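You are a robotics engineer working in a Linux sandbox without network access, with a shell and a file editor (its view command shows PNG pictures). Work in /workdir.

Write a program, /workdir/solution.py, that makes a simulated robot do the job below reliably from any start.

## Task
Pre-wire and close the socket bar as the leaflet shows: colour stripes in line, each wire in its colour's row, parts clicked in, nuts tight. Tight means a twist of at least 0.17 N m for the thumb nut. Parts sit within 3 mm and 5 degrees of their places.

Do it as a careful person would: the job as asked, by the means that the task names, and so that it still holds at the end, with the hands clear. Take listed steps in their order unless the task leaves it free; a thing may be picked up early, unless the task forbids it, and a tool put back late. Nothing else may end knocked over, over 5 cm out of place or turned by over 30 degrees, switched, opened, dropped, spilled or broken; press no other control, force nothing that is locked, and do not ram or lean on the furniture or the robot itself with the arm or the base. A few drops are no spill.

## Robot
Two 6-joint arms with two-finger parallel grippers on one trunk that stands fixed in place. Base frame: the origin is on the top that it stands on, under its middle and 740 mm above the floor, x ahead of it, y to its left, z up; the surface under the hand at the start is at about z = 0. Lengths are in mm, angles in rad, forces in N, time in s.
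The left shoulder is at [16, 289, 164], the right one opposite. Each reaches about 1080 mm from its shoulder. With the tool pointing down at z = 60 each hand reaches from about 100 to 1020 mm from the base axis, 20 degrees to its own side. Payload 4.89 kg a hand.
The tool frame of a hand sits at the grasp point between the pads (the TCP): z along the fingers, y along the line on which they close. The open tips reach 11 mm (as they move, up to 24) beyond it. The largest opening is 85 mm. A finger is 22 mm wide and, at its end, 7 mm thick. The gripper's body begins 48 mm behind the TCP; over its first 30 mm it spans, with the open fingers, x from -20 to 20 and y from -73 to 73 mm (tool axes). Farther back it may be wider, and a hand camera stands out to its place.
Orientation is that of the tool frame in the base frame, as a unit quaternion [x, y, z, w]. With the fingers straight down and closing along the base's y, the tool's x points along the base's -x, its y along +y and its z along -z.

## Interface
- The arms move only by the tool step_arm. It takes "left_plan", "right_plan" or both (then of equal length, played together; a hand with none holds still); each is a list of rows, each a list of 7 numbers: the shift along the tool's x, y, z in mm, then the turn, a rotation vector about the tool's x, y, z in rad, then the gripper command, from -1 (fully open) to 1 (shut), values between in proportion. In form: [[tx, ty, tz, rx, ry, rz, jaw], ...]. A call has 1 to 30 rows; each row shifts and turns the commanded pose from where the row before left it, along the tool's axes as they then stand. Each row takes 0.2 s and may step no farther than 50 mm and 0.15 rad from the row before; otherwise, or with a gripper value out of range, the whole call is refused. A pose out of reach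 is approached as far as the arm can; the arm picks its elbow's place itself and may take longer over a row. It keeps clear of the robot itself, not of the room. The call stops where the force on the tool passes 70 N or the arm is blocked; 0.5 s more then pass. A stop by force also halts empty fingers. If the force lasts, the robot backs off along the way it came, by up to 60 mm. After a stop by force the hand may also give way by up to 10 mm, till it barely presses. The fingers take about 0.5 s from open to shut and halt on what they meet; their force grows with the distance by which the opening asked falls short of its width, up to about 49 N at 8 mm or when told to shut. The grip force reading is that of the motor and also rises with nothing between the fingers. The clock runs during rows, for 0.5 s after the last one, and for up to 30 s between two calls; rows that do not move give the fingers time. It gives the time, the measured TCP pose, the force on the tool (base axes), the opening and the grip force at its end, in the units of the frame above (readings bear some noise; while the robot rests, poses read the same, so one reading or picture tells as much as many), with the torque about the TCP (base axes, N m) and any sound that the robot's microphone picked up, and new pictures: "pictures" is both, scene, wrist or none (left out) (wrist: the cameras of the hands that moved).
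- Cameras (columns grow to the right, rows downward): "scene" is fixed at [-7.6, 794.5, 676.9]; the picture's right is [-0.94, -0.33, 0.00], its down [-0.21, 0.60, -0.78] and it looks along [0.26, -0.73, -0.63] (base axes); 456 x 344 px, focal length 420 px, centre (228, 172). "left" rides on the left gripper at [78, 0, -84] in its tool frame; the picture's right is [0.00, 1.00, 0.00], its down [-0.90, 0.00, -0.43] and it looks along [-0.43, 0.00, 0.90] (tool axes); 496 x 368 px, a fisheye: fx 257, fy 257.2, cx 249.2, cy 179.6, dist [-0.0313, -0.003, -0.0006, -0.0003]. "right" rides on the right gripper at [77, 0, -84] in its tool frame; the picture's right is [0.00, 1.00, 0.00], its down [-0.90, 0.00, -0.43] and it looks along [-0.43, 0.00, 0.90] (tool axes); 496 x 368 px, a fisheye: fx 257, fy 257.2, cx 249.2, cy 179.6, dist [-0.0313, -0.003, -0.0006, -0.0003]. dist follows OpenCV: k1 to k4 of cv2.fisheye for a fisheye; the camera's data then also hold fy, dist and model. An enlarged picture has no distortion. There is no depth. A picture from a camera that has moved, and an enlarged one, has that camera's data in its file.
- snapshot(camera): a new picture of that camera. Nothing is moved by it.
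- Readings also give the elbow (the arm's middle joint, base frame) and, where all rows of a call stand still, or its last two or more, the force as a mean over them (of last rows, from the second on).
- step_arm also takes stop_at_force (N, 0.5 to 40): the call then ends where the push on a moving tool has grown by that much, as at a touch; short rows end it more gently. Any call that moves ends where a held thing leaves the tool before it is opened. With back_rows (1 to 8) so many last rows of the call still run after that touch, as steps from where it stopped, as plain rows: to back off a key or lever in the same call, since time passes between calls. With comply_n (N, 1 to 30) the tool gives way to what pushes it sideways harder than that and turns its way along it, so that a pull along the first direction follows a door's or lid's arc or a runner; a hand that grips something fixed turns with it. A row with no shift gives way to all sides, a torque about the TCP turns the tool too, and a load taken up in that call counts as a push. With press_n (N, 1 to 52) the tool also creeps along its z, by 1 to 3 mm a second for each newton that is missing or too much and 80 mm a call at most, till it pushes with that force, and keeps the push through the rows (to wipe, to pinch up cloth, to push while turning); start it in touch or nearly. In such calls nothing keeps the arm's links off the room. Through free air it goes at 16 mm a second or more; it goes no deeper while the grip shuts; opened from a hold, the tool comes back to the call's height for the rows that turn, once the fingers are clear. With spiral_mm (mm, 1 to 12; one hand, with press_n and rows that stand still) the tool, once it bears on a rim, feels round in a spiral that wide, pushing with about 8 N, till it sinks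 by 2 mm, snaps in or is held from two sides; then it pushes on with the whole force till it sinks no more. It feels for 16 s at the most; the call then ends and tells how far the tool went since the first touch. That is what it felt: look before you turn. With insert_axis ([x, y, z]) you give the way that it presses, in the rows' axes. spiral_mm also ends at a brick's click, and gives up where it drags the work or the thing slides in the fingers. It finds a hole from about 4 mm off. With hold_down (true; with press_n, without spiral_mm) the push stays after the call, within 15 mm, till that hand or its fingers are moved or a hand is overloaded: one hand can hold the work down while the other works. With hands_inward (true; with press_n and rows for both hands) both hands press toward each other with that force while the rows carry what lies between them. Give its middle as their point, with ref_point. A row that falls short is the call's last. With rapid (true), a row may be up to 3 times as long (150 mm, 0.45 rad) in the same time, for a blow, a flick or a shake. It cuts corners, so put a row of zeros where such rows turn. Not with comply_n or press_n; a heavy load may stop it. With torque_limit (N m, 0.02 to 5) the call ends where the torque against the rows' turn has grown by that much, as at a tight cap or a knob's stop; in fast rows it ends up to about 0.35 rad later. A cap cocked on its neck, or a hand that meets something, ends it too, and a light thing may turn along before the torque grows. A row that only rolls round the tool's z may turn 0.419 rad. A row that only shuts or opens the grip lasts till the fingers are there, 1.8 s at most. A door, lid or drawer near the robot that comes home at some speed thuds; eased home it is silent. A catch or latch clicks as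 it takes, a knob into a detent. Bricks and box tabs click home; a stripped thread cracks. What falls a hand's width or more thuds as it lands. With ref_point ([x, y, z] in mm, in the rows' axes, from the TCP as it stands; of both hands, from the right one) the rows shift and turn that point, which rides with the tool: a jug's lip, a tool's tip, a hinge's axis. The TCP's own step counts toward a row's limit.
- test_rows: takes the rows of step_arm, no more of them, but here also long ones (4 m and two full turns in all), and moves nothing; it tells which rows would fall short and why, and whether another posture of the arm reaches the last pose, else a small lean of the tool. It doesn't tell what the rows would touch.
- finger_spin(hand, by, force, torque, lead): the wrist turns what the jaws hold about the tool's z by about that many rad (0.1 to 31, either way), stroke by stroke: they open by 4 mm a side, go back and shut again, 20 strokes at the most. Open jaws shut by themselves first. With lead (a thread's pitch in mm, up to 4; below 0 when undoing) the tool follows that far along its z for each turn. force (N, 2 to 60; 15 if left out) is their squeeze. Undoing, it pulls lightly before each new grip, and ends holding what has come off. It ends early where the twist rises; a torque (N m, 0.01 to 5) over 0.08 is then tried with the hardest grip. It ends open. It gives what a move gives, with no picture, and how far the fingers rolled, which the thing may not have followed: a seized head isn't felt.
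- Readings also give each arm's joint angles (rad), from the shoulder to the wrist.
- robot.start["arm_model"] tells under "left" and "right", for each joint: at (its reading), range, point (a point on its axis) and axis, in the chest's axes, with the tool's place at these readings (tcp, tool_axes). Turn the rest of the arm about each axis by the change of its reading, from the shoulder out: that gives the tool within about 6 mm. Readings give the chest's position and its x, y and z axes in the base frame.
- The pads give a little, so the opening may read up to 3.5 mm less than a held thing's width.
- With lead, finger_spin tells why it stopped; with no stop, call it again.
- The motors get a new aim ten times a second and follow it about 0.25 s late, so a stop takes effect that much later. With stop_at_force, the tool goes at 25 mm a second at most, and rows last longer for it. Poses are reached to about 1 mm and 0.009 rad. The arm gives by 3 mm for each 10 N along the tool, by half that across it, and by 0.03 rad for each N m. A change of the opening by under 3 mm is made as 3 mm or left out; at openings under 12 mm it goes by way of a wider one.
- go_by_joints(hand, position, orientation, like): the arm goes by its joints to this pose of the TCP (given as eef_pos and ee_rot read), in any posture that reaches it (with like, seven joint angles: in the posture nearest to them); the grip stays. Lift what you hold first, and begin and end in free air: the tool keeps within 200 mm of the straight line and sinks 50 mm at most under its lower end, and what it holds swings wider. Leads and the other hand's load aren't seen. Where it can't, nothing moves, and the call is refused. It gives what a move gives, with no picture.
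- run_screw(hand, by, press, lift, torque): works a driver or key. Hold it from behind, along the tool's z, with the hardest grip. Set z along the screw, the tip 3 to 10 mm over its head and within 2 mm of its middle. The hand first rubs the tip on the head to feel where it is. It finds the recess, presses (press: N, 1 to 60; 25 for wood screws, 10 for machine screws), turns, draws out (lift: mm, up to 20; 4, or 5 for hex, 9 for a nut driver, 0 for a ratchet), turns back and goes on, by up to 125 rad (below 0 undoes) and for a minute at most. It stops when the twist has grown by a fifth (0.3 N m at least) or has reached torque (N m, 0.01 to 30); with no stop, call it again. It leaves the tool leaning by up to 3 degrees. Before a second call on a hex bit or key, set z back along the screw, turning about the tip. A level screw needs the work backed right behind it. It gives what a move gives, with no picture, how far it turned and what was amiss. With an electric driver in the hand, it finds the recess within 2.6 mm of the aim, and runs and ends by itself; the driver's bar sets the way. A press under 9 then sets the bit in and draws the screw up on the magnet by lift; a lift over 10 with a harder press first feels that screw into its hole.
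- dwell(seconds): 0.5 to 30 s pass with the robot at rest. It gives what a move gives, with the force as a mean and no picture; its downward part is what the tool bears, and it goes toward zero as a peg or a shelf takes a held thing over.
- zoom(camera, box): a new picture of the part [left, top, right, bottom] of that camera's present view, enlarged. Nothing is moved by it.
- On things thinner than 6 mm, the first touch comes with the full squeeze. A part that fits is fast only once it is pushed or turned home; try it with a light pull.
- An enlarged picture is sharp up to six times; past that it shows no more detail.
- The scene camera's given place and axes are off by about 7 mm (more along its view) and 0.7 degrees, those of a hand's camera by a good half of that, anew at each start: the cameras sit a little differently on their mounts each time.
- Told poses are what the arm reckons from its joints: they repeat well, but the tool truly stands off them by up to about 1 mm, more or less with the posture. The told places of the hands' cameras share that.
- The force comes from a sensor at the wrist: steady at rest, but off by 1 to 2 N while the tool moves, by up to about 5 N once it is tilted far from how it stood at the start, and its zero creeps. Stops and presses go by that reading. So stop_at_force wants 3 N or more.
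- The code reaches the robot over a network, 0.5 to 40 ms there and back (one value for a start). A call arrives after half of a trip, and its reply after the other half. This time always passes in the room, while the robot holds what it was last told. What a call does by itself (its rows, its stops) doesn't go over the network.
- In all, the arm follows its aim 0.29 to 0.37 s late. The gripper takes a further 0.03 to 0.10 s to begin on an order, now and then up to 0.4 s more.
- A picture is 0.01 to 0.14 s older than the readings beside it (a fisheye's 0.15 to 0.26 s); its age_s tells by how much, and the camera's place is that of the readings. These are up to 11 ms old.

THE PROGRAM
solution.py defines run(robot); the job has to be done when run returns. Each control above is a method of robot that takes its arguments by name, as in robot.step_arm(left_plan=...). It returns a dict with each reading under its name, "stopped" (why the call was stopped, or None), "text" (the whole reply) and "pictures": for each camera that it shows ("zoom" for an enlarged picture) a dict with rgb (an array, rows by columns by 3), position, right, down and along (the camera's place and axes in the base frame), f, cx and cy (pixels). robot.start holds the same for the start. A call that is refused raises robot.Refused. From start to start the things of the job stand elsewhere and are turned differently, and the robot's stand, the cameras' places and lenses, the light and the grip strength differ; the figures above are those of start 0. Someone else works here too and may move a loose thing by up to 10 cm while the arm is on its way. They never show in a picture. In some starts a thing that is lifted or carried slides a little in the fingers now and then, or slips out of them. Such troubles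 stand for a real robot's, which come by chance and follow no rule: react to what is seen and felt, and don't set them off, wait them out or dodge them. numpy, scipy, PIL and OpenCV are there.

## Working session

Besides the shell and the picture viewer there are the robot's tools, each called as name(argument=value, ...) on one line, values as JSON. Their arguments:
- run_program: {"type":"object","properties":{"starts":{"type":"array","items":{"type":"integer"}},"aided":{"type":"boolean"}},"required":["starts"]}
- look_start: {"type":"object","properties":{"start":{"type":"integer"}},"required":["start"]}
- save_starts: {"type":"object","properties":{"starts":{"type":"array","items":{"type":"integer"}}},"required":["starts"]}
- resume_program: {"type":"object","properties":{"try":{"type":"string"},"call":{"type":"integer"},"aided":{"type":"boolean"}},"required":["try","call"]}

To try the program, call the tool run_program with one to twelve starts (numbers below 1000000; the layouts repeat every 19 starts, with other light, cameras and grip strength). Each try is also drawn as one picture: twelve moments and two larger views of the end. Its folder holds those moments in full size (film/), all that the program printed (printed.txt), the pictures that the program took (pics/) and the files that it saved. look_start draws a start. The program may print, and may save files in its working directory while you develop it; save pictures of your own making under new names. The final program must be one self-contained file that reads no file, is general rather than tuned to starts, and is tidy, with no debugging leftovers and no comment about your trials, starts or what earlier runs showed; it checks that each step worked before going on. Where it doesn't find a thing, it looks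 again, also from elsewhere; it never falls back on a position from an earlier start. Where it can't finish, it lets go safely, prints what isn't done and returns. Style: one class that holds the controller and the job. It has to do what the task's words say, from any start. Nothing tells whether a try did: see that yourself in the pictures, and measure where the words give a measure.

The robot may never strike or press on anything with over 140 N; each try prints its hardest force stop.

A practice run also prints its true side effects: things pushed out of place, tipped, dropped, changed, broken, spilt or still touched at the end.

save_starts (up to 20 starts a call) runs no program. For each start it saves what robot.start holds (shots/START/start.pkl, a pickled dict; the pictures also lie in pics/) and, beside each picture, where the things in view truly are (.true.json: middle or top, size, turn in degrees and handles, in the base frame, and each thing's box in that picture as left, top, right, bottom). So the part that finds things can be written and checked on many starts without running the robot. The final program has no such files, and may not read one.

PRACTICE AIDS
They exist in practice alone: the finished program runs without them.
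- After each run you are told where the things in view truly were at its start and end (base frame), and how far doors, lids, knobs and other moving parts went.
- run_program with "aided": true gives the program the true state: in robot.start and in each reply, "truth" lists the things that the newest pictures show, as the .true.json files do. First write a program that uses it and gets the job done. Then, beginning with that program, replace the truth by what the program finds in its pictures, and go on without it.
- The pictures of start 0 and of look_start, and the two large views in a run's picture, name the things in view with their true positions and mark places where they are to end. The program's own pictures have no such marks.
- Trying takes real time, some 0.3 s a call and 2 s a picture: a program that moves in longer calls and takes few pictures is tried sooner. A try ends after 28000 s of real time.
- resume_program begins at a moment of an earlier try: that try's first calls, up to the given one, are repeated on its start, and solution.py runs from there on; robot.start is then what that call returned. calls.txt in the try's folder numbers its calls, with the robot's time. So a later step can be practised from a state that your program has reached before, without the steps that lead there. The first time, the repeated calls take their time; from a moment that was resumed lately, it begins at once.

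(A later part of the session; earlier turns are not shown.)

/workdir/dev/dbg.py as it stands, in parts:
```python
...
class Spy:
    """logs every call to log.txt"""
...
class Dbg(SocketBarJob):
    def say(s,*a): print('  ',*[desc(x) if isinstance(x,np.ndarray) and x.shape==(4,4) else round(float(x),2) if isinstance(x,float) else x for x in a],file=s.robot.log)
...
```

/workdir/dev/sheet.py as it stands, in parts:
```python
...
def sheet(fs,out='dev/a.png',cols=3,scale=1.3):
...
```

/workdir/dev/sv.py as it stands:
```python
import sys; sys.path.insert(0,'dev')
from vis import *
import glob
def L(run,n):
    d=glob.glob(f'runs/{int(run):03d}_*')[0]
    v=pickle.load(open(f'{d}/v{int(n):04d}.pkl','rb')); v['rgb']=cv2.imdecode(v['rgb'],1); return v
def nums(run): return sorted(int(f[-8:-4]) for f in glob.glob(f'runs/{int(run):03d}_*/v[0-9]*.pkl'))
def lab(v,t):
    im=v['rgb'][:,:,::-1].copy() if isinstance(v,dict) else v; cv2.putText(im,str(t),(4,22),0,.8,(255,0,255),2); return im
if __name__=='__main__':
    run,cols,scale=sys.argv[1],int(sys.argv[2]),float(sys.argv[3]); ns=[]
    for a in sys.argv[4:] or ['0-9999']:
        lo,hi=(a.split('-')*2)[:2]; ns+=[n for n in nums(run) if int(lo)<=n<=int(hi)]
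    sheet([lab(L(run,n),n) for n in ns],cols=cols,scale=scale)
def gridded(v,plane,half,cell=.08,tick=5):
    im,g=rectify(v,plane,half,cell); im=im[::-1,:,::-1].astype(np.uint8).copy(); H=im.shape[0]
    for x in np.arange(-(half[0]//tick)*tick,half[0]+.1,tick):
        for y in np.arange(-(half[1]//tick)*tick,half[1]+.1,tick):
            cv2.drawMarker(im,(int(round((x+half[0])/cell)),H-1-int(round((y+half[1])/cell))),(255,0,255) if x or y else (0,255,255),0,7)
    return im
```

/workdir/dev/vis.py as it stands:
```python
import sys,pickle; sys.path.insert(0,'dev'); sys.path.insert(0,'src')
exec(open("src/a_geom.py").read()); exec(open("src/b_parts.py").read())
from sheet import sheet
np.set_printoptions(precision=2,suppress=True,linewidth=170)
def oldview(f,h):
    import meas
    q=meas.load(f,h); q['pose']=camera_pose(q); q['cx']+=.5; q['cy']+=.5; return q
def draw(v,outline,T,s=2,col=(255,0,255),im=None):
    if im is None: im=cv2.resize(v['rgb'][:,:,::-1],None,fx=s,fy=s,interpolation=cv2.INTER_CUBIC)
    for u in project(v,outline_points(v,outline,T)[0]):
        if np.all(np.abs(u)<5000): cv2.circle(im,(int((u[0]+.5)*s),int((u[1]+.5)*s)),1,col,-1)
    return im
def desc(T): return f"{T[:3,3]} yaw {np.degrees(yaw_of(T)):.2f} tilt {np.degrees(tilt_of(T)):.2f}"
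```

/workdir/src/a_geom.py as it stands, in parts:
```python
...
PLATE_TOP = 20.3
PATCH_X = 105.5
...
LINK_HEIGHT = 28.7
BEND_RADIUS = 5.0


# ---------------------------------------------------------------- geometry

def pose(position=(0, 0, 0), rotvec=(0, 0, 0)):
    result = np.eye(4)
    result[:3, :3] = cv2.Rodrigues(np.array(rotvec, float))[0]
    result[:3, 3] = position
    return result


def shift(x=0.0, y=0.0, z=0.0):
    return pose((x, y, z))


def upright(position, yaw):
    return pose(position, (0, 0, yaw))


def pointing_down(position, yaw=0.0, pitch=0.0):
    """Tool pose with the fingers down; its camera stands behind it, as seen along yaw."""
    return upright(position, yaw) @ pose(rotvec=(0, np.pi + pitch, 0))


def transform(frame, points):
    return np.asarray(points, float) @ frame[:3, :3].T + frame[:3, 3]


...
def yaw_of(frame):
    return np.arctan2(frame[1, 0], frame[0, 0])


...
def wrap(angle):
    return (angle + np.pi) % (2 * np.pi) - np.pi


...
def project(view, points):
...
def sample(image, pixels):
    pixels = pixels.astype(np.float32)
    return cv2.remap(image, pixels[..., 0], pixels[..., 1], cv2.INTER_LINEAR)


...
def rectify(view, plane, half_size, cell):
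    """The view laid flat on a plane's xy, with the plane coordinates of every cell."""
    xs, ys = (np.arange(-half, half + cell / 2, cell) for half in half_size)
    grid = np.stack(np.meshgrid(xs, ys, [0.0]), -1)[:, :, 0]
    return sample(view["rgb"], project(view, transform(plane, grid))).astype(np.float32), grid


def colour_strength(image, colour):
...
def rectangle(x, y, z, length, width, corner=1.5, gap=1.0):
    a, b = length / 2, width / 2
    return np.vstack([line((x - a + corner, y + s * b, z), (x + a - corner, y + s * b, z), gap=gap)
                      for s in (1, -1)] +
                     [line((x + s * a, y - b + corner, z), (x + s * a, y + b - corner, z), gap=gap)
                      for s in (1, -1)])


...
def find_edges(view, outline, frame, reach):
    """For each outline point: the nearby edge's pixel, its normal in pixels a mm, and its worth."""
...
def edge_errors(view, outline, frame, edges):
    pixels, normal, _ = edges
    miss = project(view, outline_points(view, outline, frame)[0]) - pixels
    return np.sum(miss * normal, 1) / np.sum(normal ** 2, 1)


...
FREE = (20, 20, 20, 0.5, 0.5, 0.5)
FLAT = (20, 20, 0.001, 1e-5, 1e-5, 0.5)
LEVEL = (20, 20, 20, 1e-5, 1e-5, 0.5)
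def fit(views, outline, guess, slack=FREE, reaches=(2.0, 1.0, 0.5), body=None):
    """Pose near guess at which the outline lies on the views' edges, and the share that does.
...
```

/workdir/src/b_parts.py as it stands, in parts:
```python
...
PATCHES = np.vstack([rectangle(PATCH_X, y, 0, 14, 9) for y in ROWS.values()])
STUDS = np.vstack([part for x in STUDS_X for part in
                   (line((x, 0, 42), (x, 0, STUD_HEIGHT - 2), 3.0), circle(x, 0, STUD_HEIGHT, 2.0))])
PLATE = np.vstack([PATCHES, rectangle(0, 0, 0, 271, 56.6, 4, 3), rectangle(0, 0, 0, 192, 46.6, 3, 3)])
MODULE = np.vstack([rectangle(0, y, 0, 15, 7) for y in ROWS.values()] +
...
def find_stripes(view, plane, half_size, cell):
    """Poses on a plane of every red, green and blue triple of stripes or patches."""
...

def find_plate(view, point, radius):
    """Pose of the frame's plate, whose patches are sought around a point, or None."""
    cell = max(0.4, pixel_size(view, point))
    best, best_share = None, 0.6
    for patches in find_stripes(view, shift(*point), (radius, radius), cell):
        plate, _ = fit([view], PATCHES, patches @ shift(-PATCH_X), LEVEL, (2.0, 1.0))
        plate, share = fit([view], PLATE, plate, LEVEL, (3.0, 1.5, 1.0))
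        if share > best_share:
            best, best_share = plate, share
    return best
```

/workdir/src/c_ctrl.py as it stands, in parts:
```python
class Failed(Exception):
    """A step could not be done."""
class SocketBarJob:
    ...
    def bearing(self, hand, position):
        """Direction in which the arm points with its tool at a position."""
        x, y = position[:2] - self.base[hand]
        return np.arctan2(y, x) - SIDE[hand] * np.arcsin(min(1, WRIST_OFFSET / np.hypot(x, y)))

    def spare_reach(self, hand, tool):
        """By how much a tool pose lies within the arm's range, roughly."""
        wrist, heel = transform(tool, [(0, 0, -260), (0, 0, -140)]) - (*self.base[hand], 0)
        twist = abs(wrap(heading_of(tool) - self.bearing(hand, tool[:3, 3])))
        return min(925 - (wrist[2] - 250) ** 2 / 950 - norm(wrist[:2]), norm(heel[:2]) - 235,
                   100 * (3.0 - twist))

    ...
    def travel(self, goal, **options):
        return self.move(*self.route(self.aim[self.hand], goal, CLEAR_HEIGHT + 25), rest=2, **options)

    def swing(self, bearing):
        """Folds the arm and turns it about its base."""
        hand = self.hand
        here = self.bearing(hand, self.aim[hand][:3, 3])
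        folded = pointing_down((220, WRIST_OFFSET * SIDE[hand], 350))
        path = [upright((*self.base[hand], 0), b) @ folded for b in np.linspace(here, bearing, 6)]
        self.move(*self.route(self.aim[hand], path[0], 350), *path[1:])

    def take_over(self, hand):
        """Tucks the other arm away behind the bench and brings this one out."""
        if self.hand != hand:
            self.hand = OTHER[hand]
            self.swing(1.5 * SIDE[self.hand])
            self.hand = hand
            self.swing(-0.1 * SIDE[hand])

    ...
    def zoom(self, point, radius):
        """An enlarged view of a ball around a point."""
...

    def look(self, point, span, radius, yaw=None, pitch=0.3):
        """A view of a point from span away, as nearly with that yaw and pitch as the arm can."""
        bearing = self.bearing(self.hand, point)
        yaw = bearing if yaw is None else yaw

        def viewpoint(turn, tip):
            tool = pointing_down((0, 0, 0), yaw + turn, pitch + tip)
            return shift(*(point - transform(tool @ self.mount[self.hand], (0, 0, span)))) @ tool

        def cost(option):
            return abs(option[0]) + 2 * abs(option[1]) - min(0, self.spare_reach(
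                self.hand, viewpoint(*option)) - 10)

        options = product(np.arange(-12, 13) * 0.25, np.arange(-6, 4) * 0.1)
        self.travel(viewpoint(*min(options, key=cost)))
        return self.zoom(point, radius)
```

View /workdir/dev/a.png

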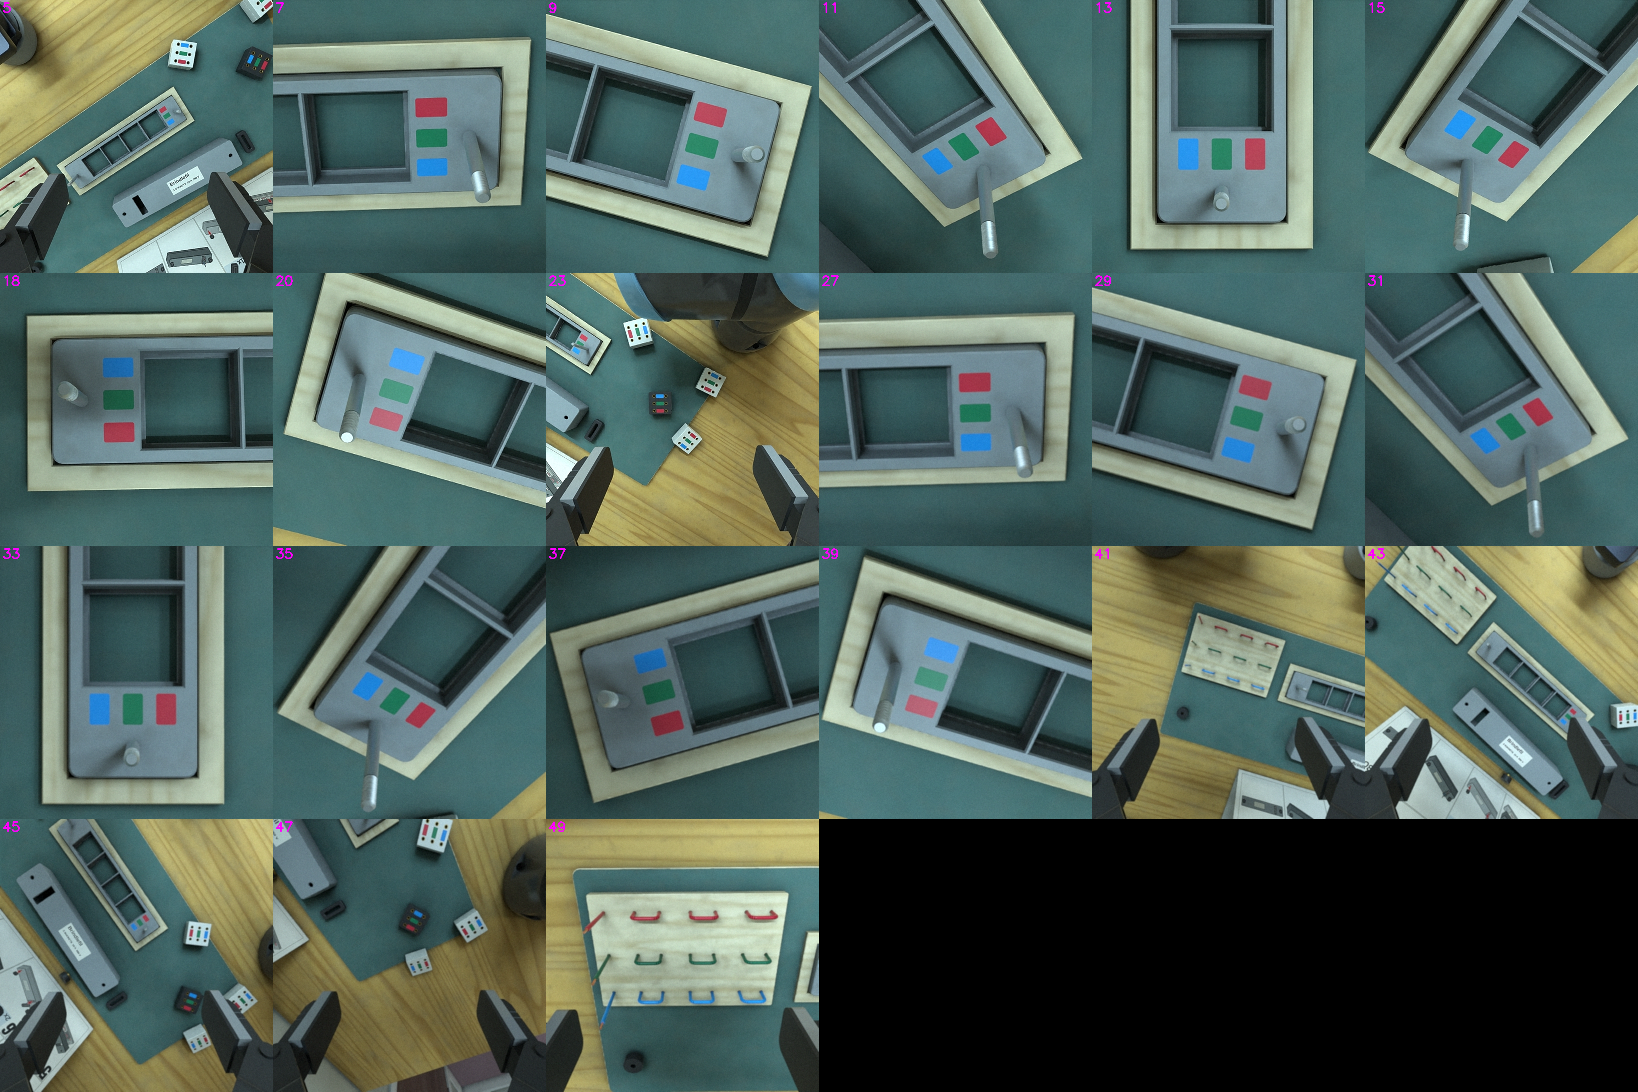

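```bash
cd /workdir && cat > dev/x.py <<'EOF'
import sys; sys.path.insert(0,'dev')
from sv import *
for n in nums(24)[1:15]:
    v=L(24,n)
    if n==23: continue
    pl=find_plate(v,v['point'],50)
    im,g=rectify(v,shift(*v['point']),(50,50),.5)
    out=[n,len(find_stripes(v,shift(*v['point']),(50,50),.5))]
    if pl is not None: last=pl
    c=[sample(v['rgb'],project(v,transform(last,[[(PATCH_X,y,0)]])))[0,0] for y in (15,0,-15,22)]
    print(out,pl is not None,*c,[round(float(colour_strength(x,k)),2) for x,k in zip(c,('red','green','blue'))], fit([v],PLATE,last,FREE)[1].round(2))
ims=[]
for n in (7,11,13,20,37,39):
    v=L(24,n); pl=find_plate(v,v['point'],50)
    if pl is None: pl=fit([v],PATCHES,last,LEVEL,(4,2,1))[0]
    pl,q=fit([v],PLATE,pl,FREE,(1,.5)); ims.append(draw(v,np.vstack([PLATE,STUDS]),pl,s=1.3))
sheet(ims,cols=3,scale=1)
EOF
python3 dev/x.py
```

```text
Traceback (most recent call last):
  File "/workdir/dev/x.py", line 10, in <module>
    c=[sample(v['rgb'],project(v,transform(last,[[(PATCH_X,y,0)]])))[0,0] for y in (15,0,-15,22)]
                                           ^^^^
NameError: name 'last' is not defined. Did you mean: 'list'?
```

View /workdir/dev/a.png

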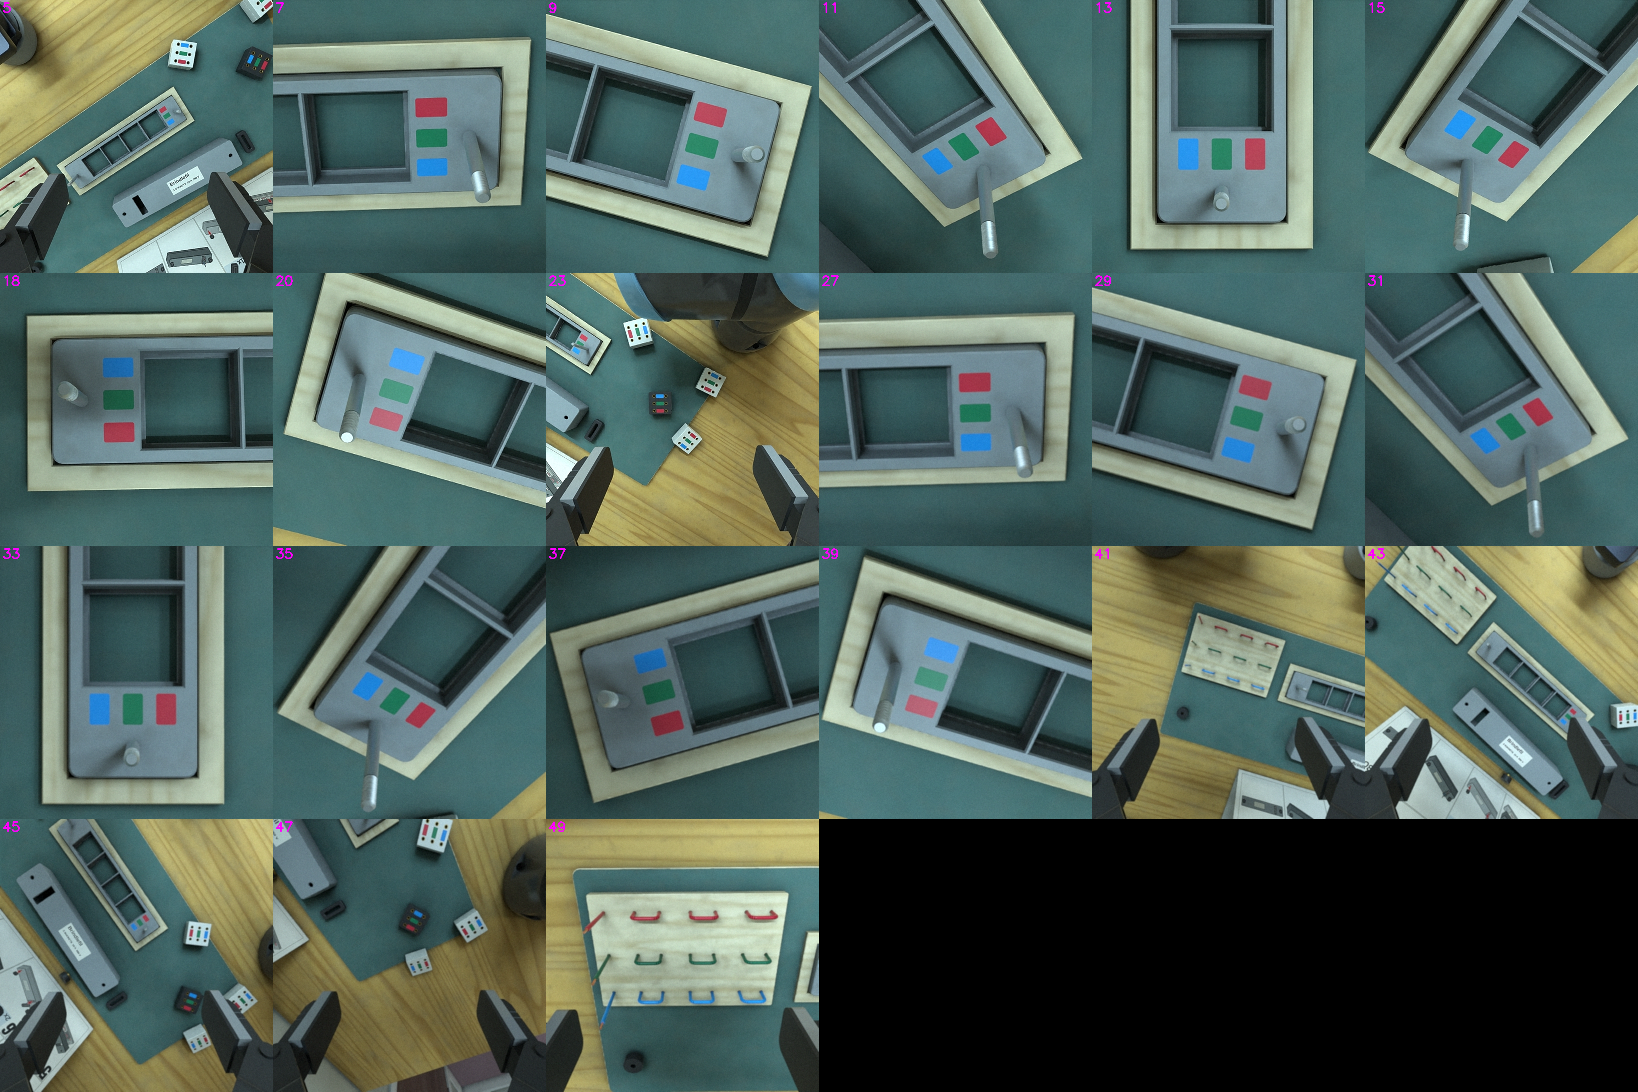

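```bash
cd /workdir && cat > dev/x.py <<'EOF'
import sys; sys.path.insert(0,'dev')
from sv import *
ims=[]
for n in nums(24)[1:16]:
    v=L(24,n)
    if n==23: continue
    st=find_stripes(v,shift(*v['point']),(50,50),.5)
    if not st: print(n,'none'); continue
    pl,q0=fit([v],PATCHES,st[0]@shift(-PATCH_X),LEVEL,(2,1))
    p2,q1=fit([v],PLATE,pl,LEVEL,(3,1.5,1))
    p3,q2=fit([v],PLATE,p2,FREE,(1,.5))
    c=[sample(v['rgb'],project(v,transform(pl,[[(PATCH_X,y,0)]])))[0,0] for y in (15,0,-15,22)]
    print(n,len(st),np.round([q0,q1,q2],2),*c,[round(float(colour_strength(x,k)),2) for x,k in zip(c,('red','green','blue'))])
    if n in (7,11,13,27,37,39): ims.append(draw(v,np.vstack([PLATE,STUDS]),p3,s=1.1))
sheet(ims,cols=3,scale=1)
EOF
python3 dev/x.py
```

```text
7 1 [1.   0.57 0.78] [168  56  74] [ 29 122  88] [ 31 142 228] [118 146 155] [1.94, 2.15, 2.46]
9 1 [1.   0.81 0.86] [185  75  92] [ 47 139 107] [ 41 154 247] [133 162 172] [1.68, 1.71, 2.47]
11 1 [1.   0.61 0.67] [176  58  77] [ 31 123  92] [ 26 136 225] [125 157 167] [1.97, 2.08, 2.62]
13 1 [1.   0.81 0.82] [184  73  88] [ 43 133 102] [ 39 150 240] [128 158 167] [1.77, 1.76, 2.45]
15 1 [1.   0.89 0.95] [180  63  83] [ 33 130  96] [ 33 150 245] [127 156 169] [1.85, 2.09, 2.56]
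18 1 [1.   0.85 0.87] [169  65  81] [24 89 63] [ 26 102 168] [117 148 156] [1.75, 1.88, 2.51]
20 1 [1.   0.93 0.94] [192 108 121] [ 79 157 133] [ 72 167 251] [142 173 184] [1.13, 1.13, 1.84]
27 1 [1.   0.59 0.61] [163  55  72] [ 26 114  84] [ 28 134 222] [112 136 150] [1.93, 2.18, 2.62]
29 1 [1.   0.83 0.84] [164  69  85] [ 41 122  92] [ 34 133 219] [119 145 159] [1.57, 1.69, 2.59]
31 1 [1.   0.59 0.69] [164  54  73] [ 27 114  83] [ 26 129 215] [116 141 157] [1.92, 2.13, 2.65]
33 1 [1.   0.77 0.76] [163  63  79] [ 33 115  87] [ 32 131 215] [113 140 152] [1.72, 1.89, 2.57]
35 1 [1.   0.9  0.96] [164  55  74] [ 29 117  86] [ 25 129 217] [114 139 152] [1.88, 2.08, 2.69]
37 1 [1.   0.74 0.76] [126  43  55] [21 84 60] [ 24 101 169] [ 91 110 120] [1.9, 1.94, 2.6]
39 1 [1.   0.9  0.92] [181  99 116] [ 74 147 126] [ 65 156 242] [136 164 177] [1.08, 1.12, 1.93]
```

View /workdir/dev/a.png

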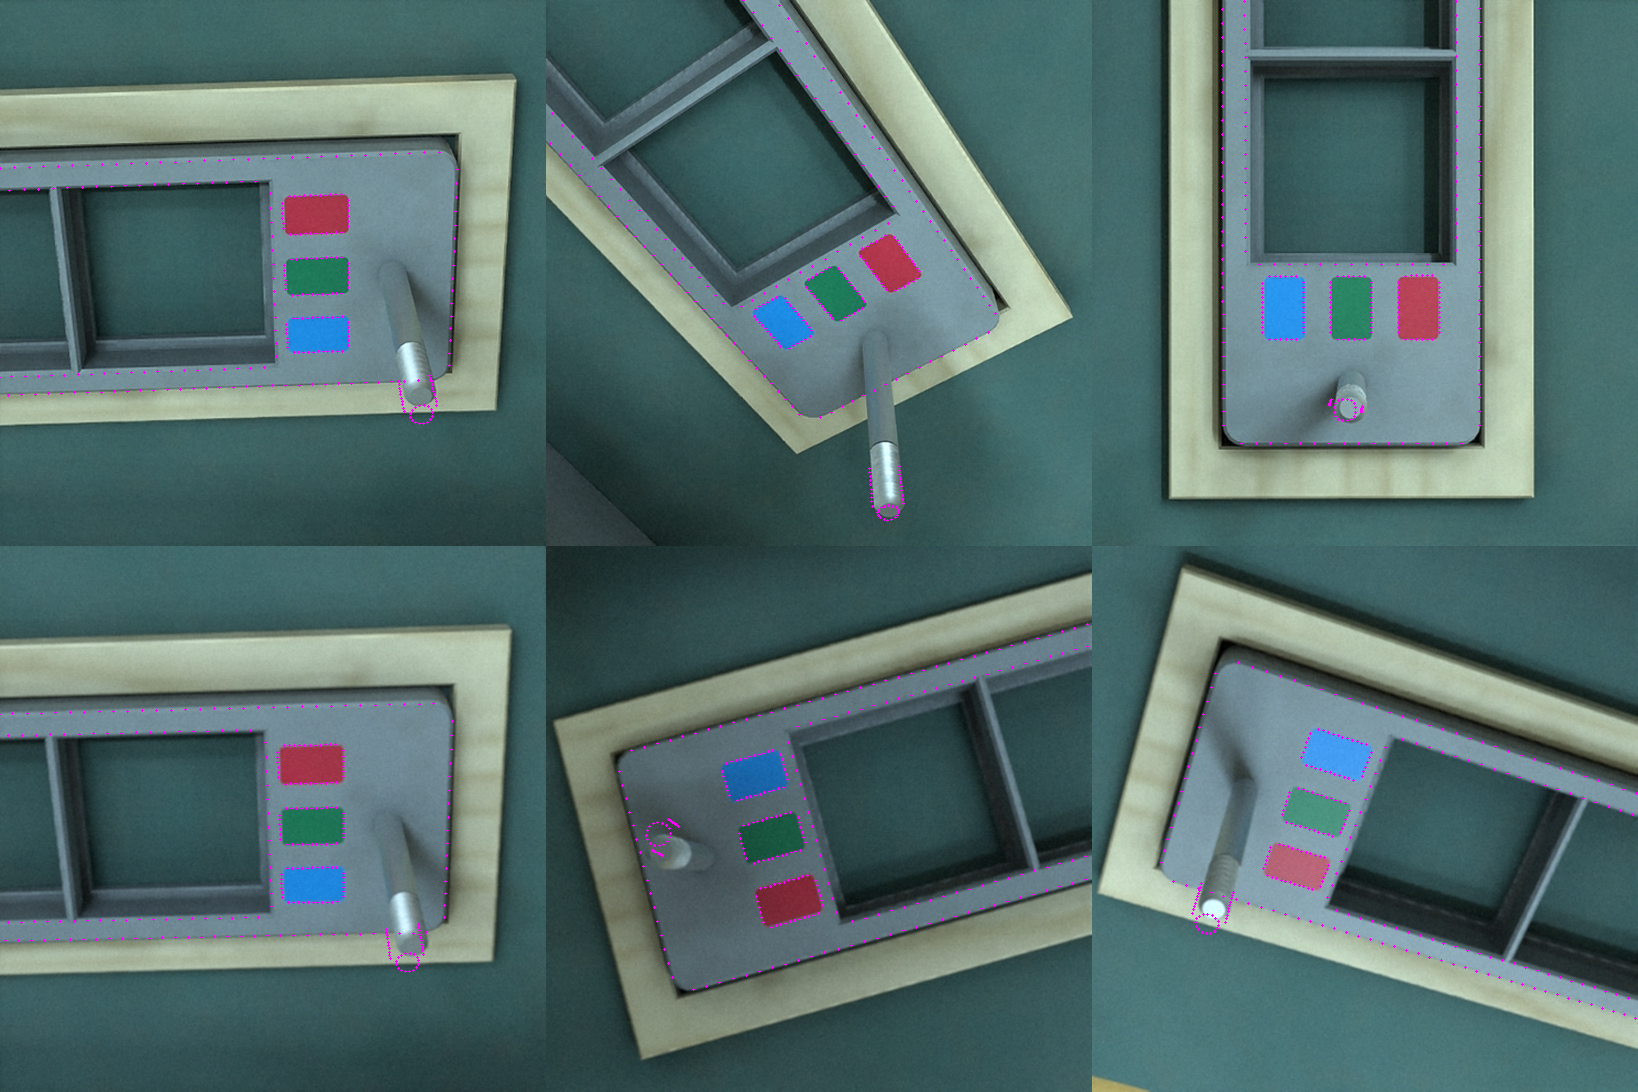

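```bash
cd /workdir && cat > dev/x.py <<'EOF'
import sys; sys.path.insert(0,'dev')
from sv import *
out=[]
for ns in ([7,9,11,13,15,18,20],[27,29,31,33,35,37,39]):
    S=[]
    for n in ns:
        v=L(24,n); st=find_stripes(v,shift(*v['point']),(50,50),.5)
        pl,q0=fit([v],PATCHES,st[0]@shift(-PATCH_X),LEVEL,(2,1,.5)); S.append((v,PATCHES,find_edges(v,PATCHES,pl,.5)))
    told=v['mount']; start=pl@shift(PATCH_X)
    def unpack(x): return told@pose(x[:3],x[3:6]), start@upright(x[6:9],x[9])@shift(-PATCH_X)
    def mis(x):
        m,b=unpack(x); return np.r_[np.concatenate([e[2]*edge_errors({**v,'pose':v['tool']@m},o,b,e) for v,o,e in S]), x[3:6]*150]
    r=least_squares(mis,np.zeros(10),x_scale='jac'); m,b=unpack(r.x); print(r.x*[1,1,1,57,57,57,1,1,1,57],r.fun.std(),desc(b))
    V=[]
    for v,_,_ in S:
        v['pose']=v['tool']@m; bb,_=fit([v],PATCHES,b@shift(PATCH_X)@shift(-PATCH_X),FLAT,(1,.5)); print('  ',desc(inv(b@shift(PATCH_X))@bb@shift(PATCH_X))); v['pose']=b@inv(bb)@v['pose']; V.append(v)
    s,q=fit([V[i] for i in (0,2,4,6)],STUDS[:len(STUDS)//2*0+len(STUDS)][len(STUDS)//2:],b,(3,3,3,1e-5,1e-5,1e-5),(3,2,1,.5)); print('stud',desc(inv(b)@s),q)
    if not out: out=[gridded(V[i],b@shift(85),(50,33),.125) for i in (0,3,4,6)]
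sheet(out,cols=2,scale=1)
EOF
python3 dev/x.py
```

```text
[-3.7  -0.09  7.07 -0.38  0.7  -0.04 -0.52  4.5  -5.95  0.32] 0.12120217818348 [300.81  69.38  21.22] yaw 90.54 tilt 0.00
   [-0.04 -0.05  0.  ] yaw 0.01 tilt 0.00
   [ 0.04 -0.08  0.  ] yaw -0.04 tilt 0.00
   [-0.18  0.14  0.  ] yaw 0.09 tilt 0.00
   [-0.09 -0.04 -0.  ] yaw -0.05 tilt 0.00
   [0.16 0.13 0.  ] yaw 0.00 tilt 0.00
   [ 0.13 -0.04 -0.  ] yaw -0.03 tilt 0.00
   [-0.02 -0.03  0.  ] yaw 0.01 tilt 0.00
stud [ 0.58  0.01 -1.31] yaw -0.00 tilt 0.00 0.9166666666666666
[ 1.24 -0.39  2.07  0.32 -0.03  0.07 -1.01 -0.48 -3.86 -0.08] 0.10258946096295633 [300.71  69.33  20.63] yaw 90.56 tilt 0.00
   [ 0.13 -0.03 -0.  ] yaw 0.02 tilt 0.00
   [ 0.01  0.04 -0.  ] yaw -0.04 tilt 0.00
   [-0.05  0.03 -0.  ] yaw 0.06 tilt 0.00
   [-0.01 -0.02 -0.  ] yaw -0.02 tilt 0.00
   [ 0.1  -0.15 -0.  ] yaw 0.03 tilt 0.00
   [-0.19  0.05 -0.  ] yaw -0.04 tilt 0.00
   [0.04 0.1  0.  ] yaw -0.01 tilt 0.00
stud [ 0.58  0.08 -1.01] yaw 0.00 tilt 0.00 0.875
```

View /workdir/dev/a.png

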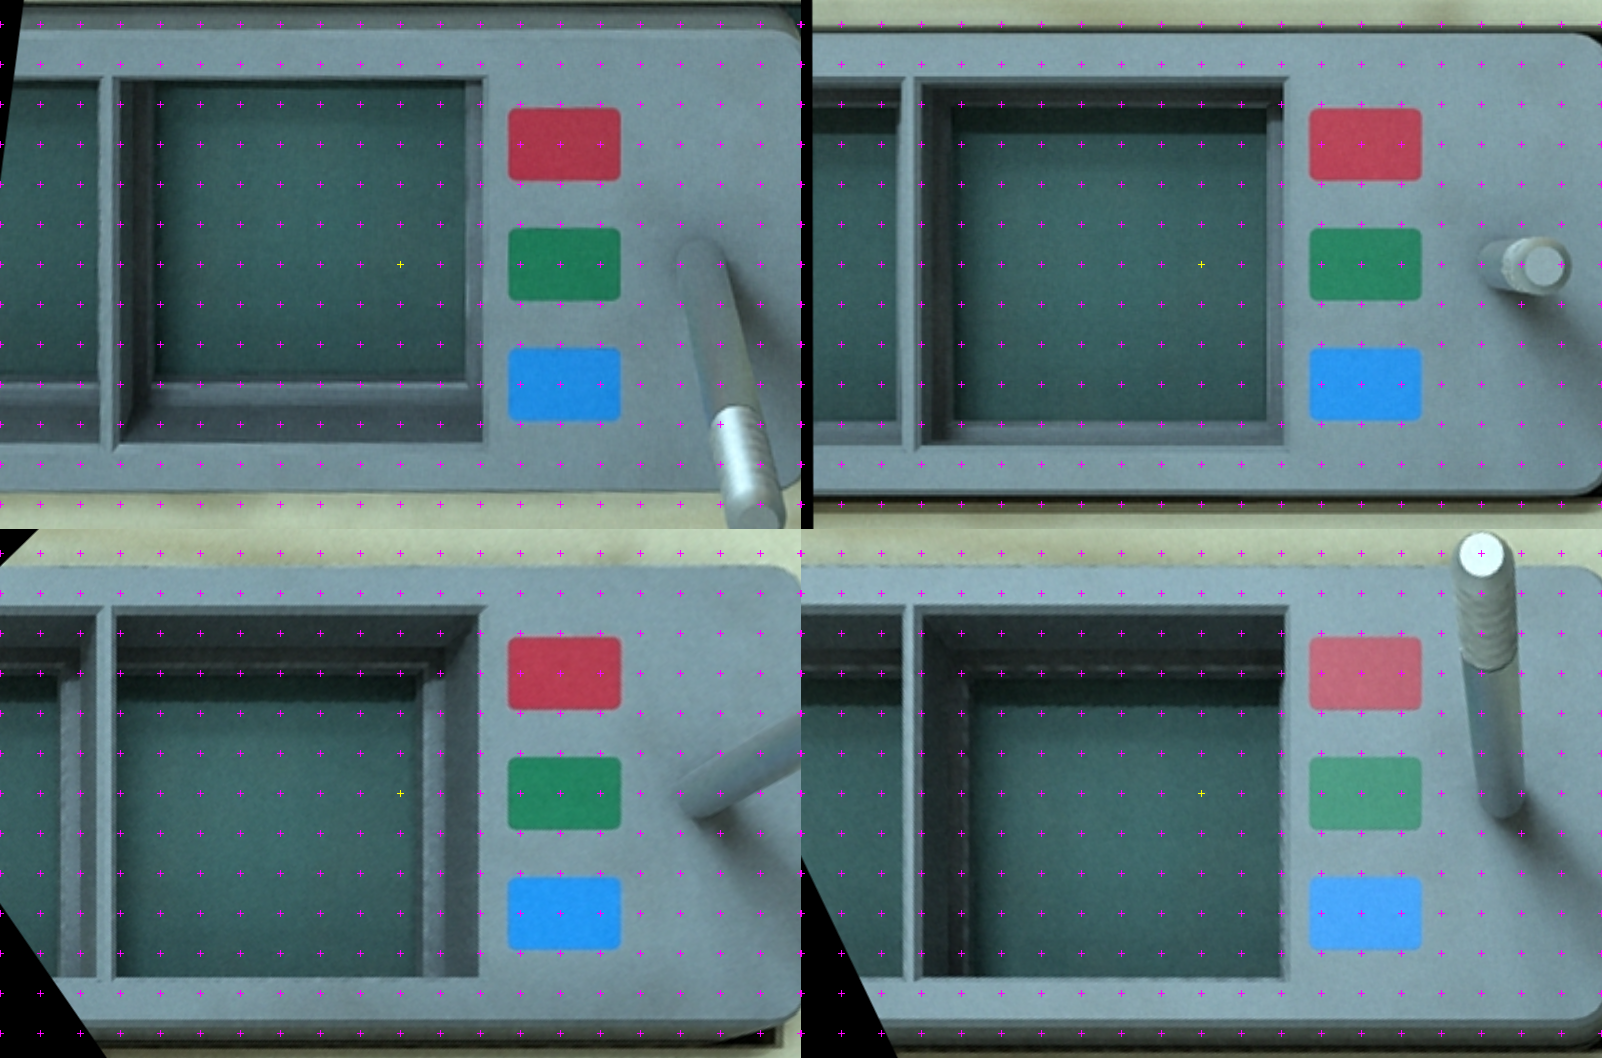

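```bash
cd /workdir && python3 - <<'EOF'
import re
s=open('src/c_ctrl.py').read()
old=s[s.index("    def look(self"):]
new='''    def face(self, point, span, yaw=None, pitch=0.3):
        """Sets the camera on a point span away, as nearly with that yaw and pitch as the arm can."""
        yaw = self.bearing(self.hand, point) if yaw is None else yaw

        def viewpoint(turn, tip):
            tool = pointing_down((0, 0, 0), yaw + turn, pitch + tip)
            return shift(*(point - transform(tool @ self.mount[self.hand], (0, 0, span)))) @ tool

        def cost(option):
            spare = self.spare_reach(self.hand, viewpoint(*option))
            return abs(option[0]) + 2 * abs(option[1]) + max(0, 10 - spare)

        options = product(np.arange(-12, 13) * 0.25, np.arange(-6, 4) * 0.1)
        self.travel(viewpoint(*min(options, key=cost)))
'''
open('src/c_ctrl.py','w').write(s.replace(old,new))
s=open('src/b_parts.py').read()
s=s.replace("rectangle(0, 0, 0, 271, 56.6, 4, 3), rectangle(0, 0, 0, 192, 46.6, 3, 3)","rectangle(0, 0, 0, 271.4, 57.2, 4, 3), rectangle(0, 0, 0, 191.2, 46.2, 3, 3)")
old=s[s.index("def find_plate"):]
new='''def find_plate(view, point, radius):
    """Pose of the frame's plate, whose patches are sought around a point, or None."""
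    fits = [fit([view], PLATE, patches @ shift(-PATCH_X), LEVEL, (4.0, 2.0, 1.0))
            for patches in find_stripes(view, shift(*point), (radius, radius), 0.8)]
    return max([(None, 0.55), *fits], key=lambda result: result[1])[0]
'''
open('src/b_parts.py','w').write(s.replace(old,new))
EOF
cat > src/d_look.py <<'EOF'

    # ------------------------------------------------------------ finding things

    def find_bar(self):
        for y in (100, -100, 300, -300):
            point = np.array([300, y, PLATE_TOP])
            self.face(point, 400)
            self.bar = find_plate(self.zoom(point, 220), point, 280)
            if self.bar is not None:
                return
        raise Failed("the frame was not found")

    def calibrate(self):
        """Finds the camera's true place on the hand, and the bar's, from views of the patches."""
        hand, sightings = self.hand, []
        middle = self.bar @ shift(PATCH_X)
        point, yaw = middle[:3, 3], yaw_of(middle)
        twist = self.bearing(hand, point) - yaw
        for turn, pitch, span, aside in sorted(CALIBRATION_VIEWS, key=lambda v: wrap(v[0] - twist)):
            self.face(transform(middle @ upright((0, 0, 0), turn), (0, aside, 0)), span, yaw + turn, pitch)
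            view = self.zoom(point, 45)
            for guess in find_stripes(view, middle, (45, 45), 0.5):
                plate, share = fit([view], PATCHES, guess @ shift(-PATCH_X), LEVEL)
                if share > 0.8:
                    sightings.append((view, find_edges(view, PATCHES, plate, 0.5)))
        if len(sightings) < 5:
            raise Failed(f"the {hand} camera could not be calibrated")

        def unpack(values):
            return (self.told_mount[hand] @ pose(values[:3], values[3:6]),
                    middle @ upright(values[6:9], values[9]) @ shift(-PATCH_X))

        def misses(values):
            mount, bar = unpack(values)
            return np.concatenate([150 * values[3:6]] + [
                edges[2] * edge_errors({**view, "pose": view["tool"] @ mount}, PATCHES, bar, edges)
                for view, edges in sightings])

        values = least_squares(misses, np.zeros(10), x_scale="jac").x
        result = least_squares(misses, values, loss="soft_l1", f_scale=0.5, x_scale="jac")
        self.mount[hand], self.bar = unpack(result.x)
        self.say('cal', hand, len(sightings), result.x[:6] * [1,1,1,57,57,57], np.std(result.fun), self.bar)
EOF
python3 - <<'EOF'
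s=open('/workdir/src/a_geom.py').read()
s=s.replace("BEND_RADIUS = 5.0\n","""BEND_RADIUS = 5.0
# Turn against the bar, pitch, distance and sideways offset of the views that calibrate a camera.
CALIBRATION_VIEWS = ((-1.6, 0.0, 280, 0), (-1.3, 0.5, 215, 70), (-0.6, -0.15, 215, 0),
                     (0.0, 0.45, 300, -90), (0.6, -0.15, 215, 0), (1.3, 0.5, 215, -70),
                     (1.8, 0.1, 230, 70))
""")
open('/workdir/src/a_geom.py','w').write(s)
EOF
cat > dev/t5.py <<'EOF'
def run(robot):
  j=Dbg(Spy(robot))
  try:
    j.hand='left'; j.swing(0.1); j.hand=None
    j.take_over('left'); j.find_bar(); j.say(j.bar); j.calibrate()
    for u in (350,):
        p=transform(j.bar,(u,0,0)); j.face(p,400); j.zoom(p,220)
    j.take_over('right'); j.calibrate()
    for u in (-260,-50,160,370):
        p=transform(j.bar,(u,-45,0)); j.face(p,400); j.zoom(p,220)
  except Exception: j.say(traceback.format_exc())
EOF
./mk t5
```

```text
(no output)
```

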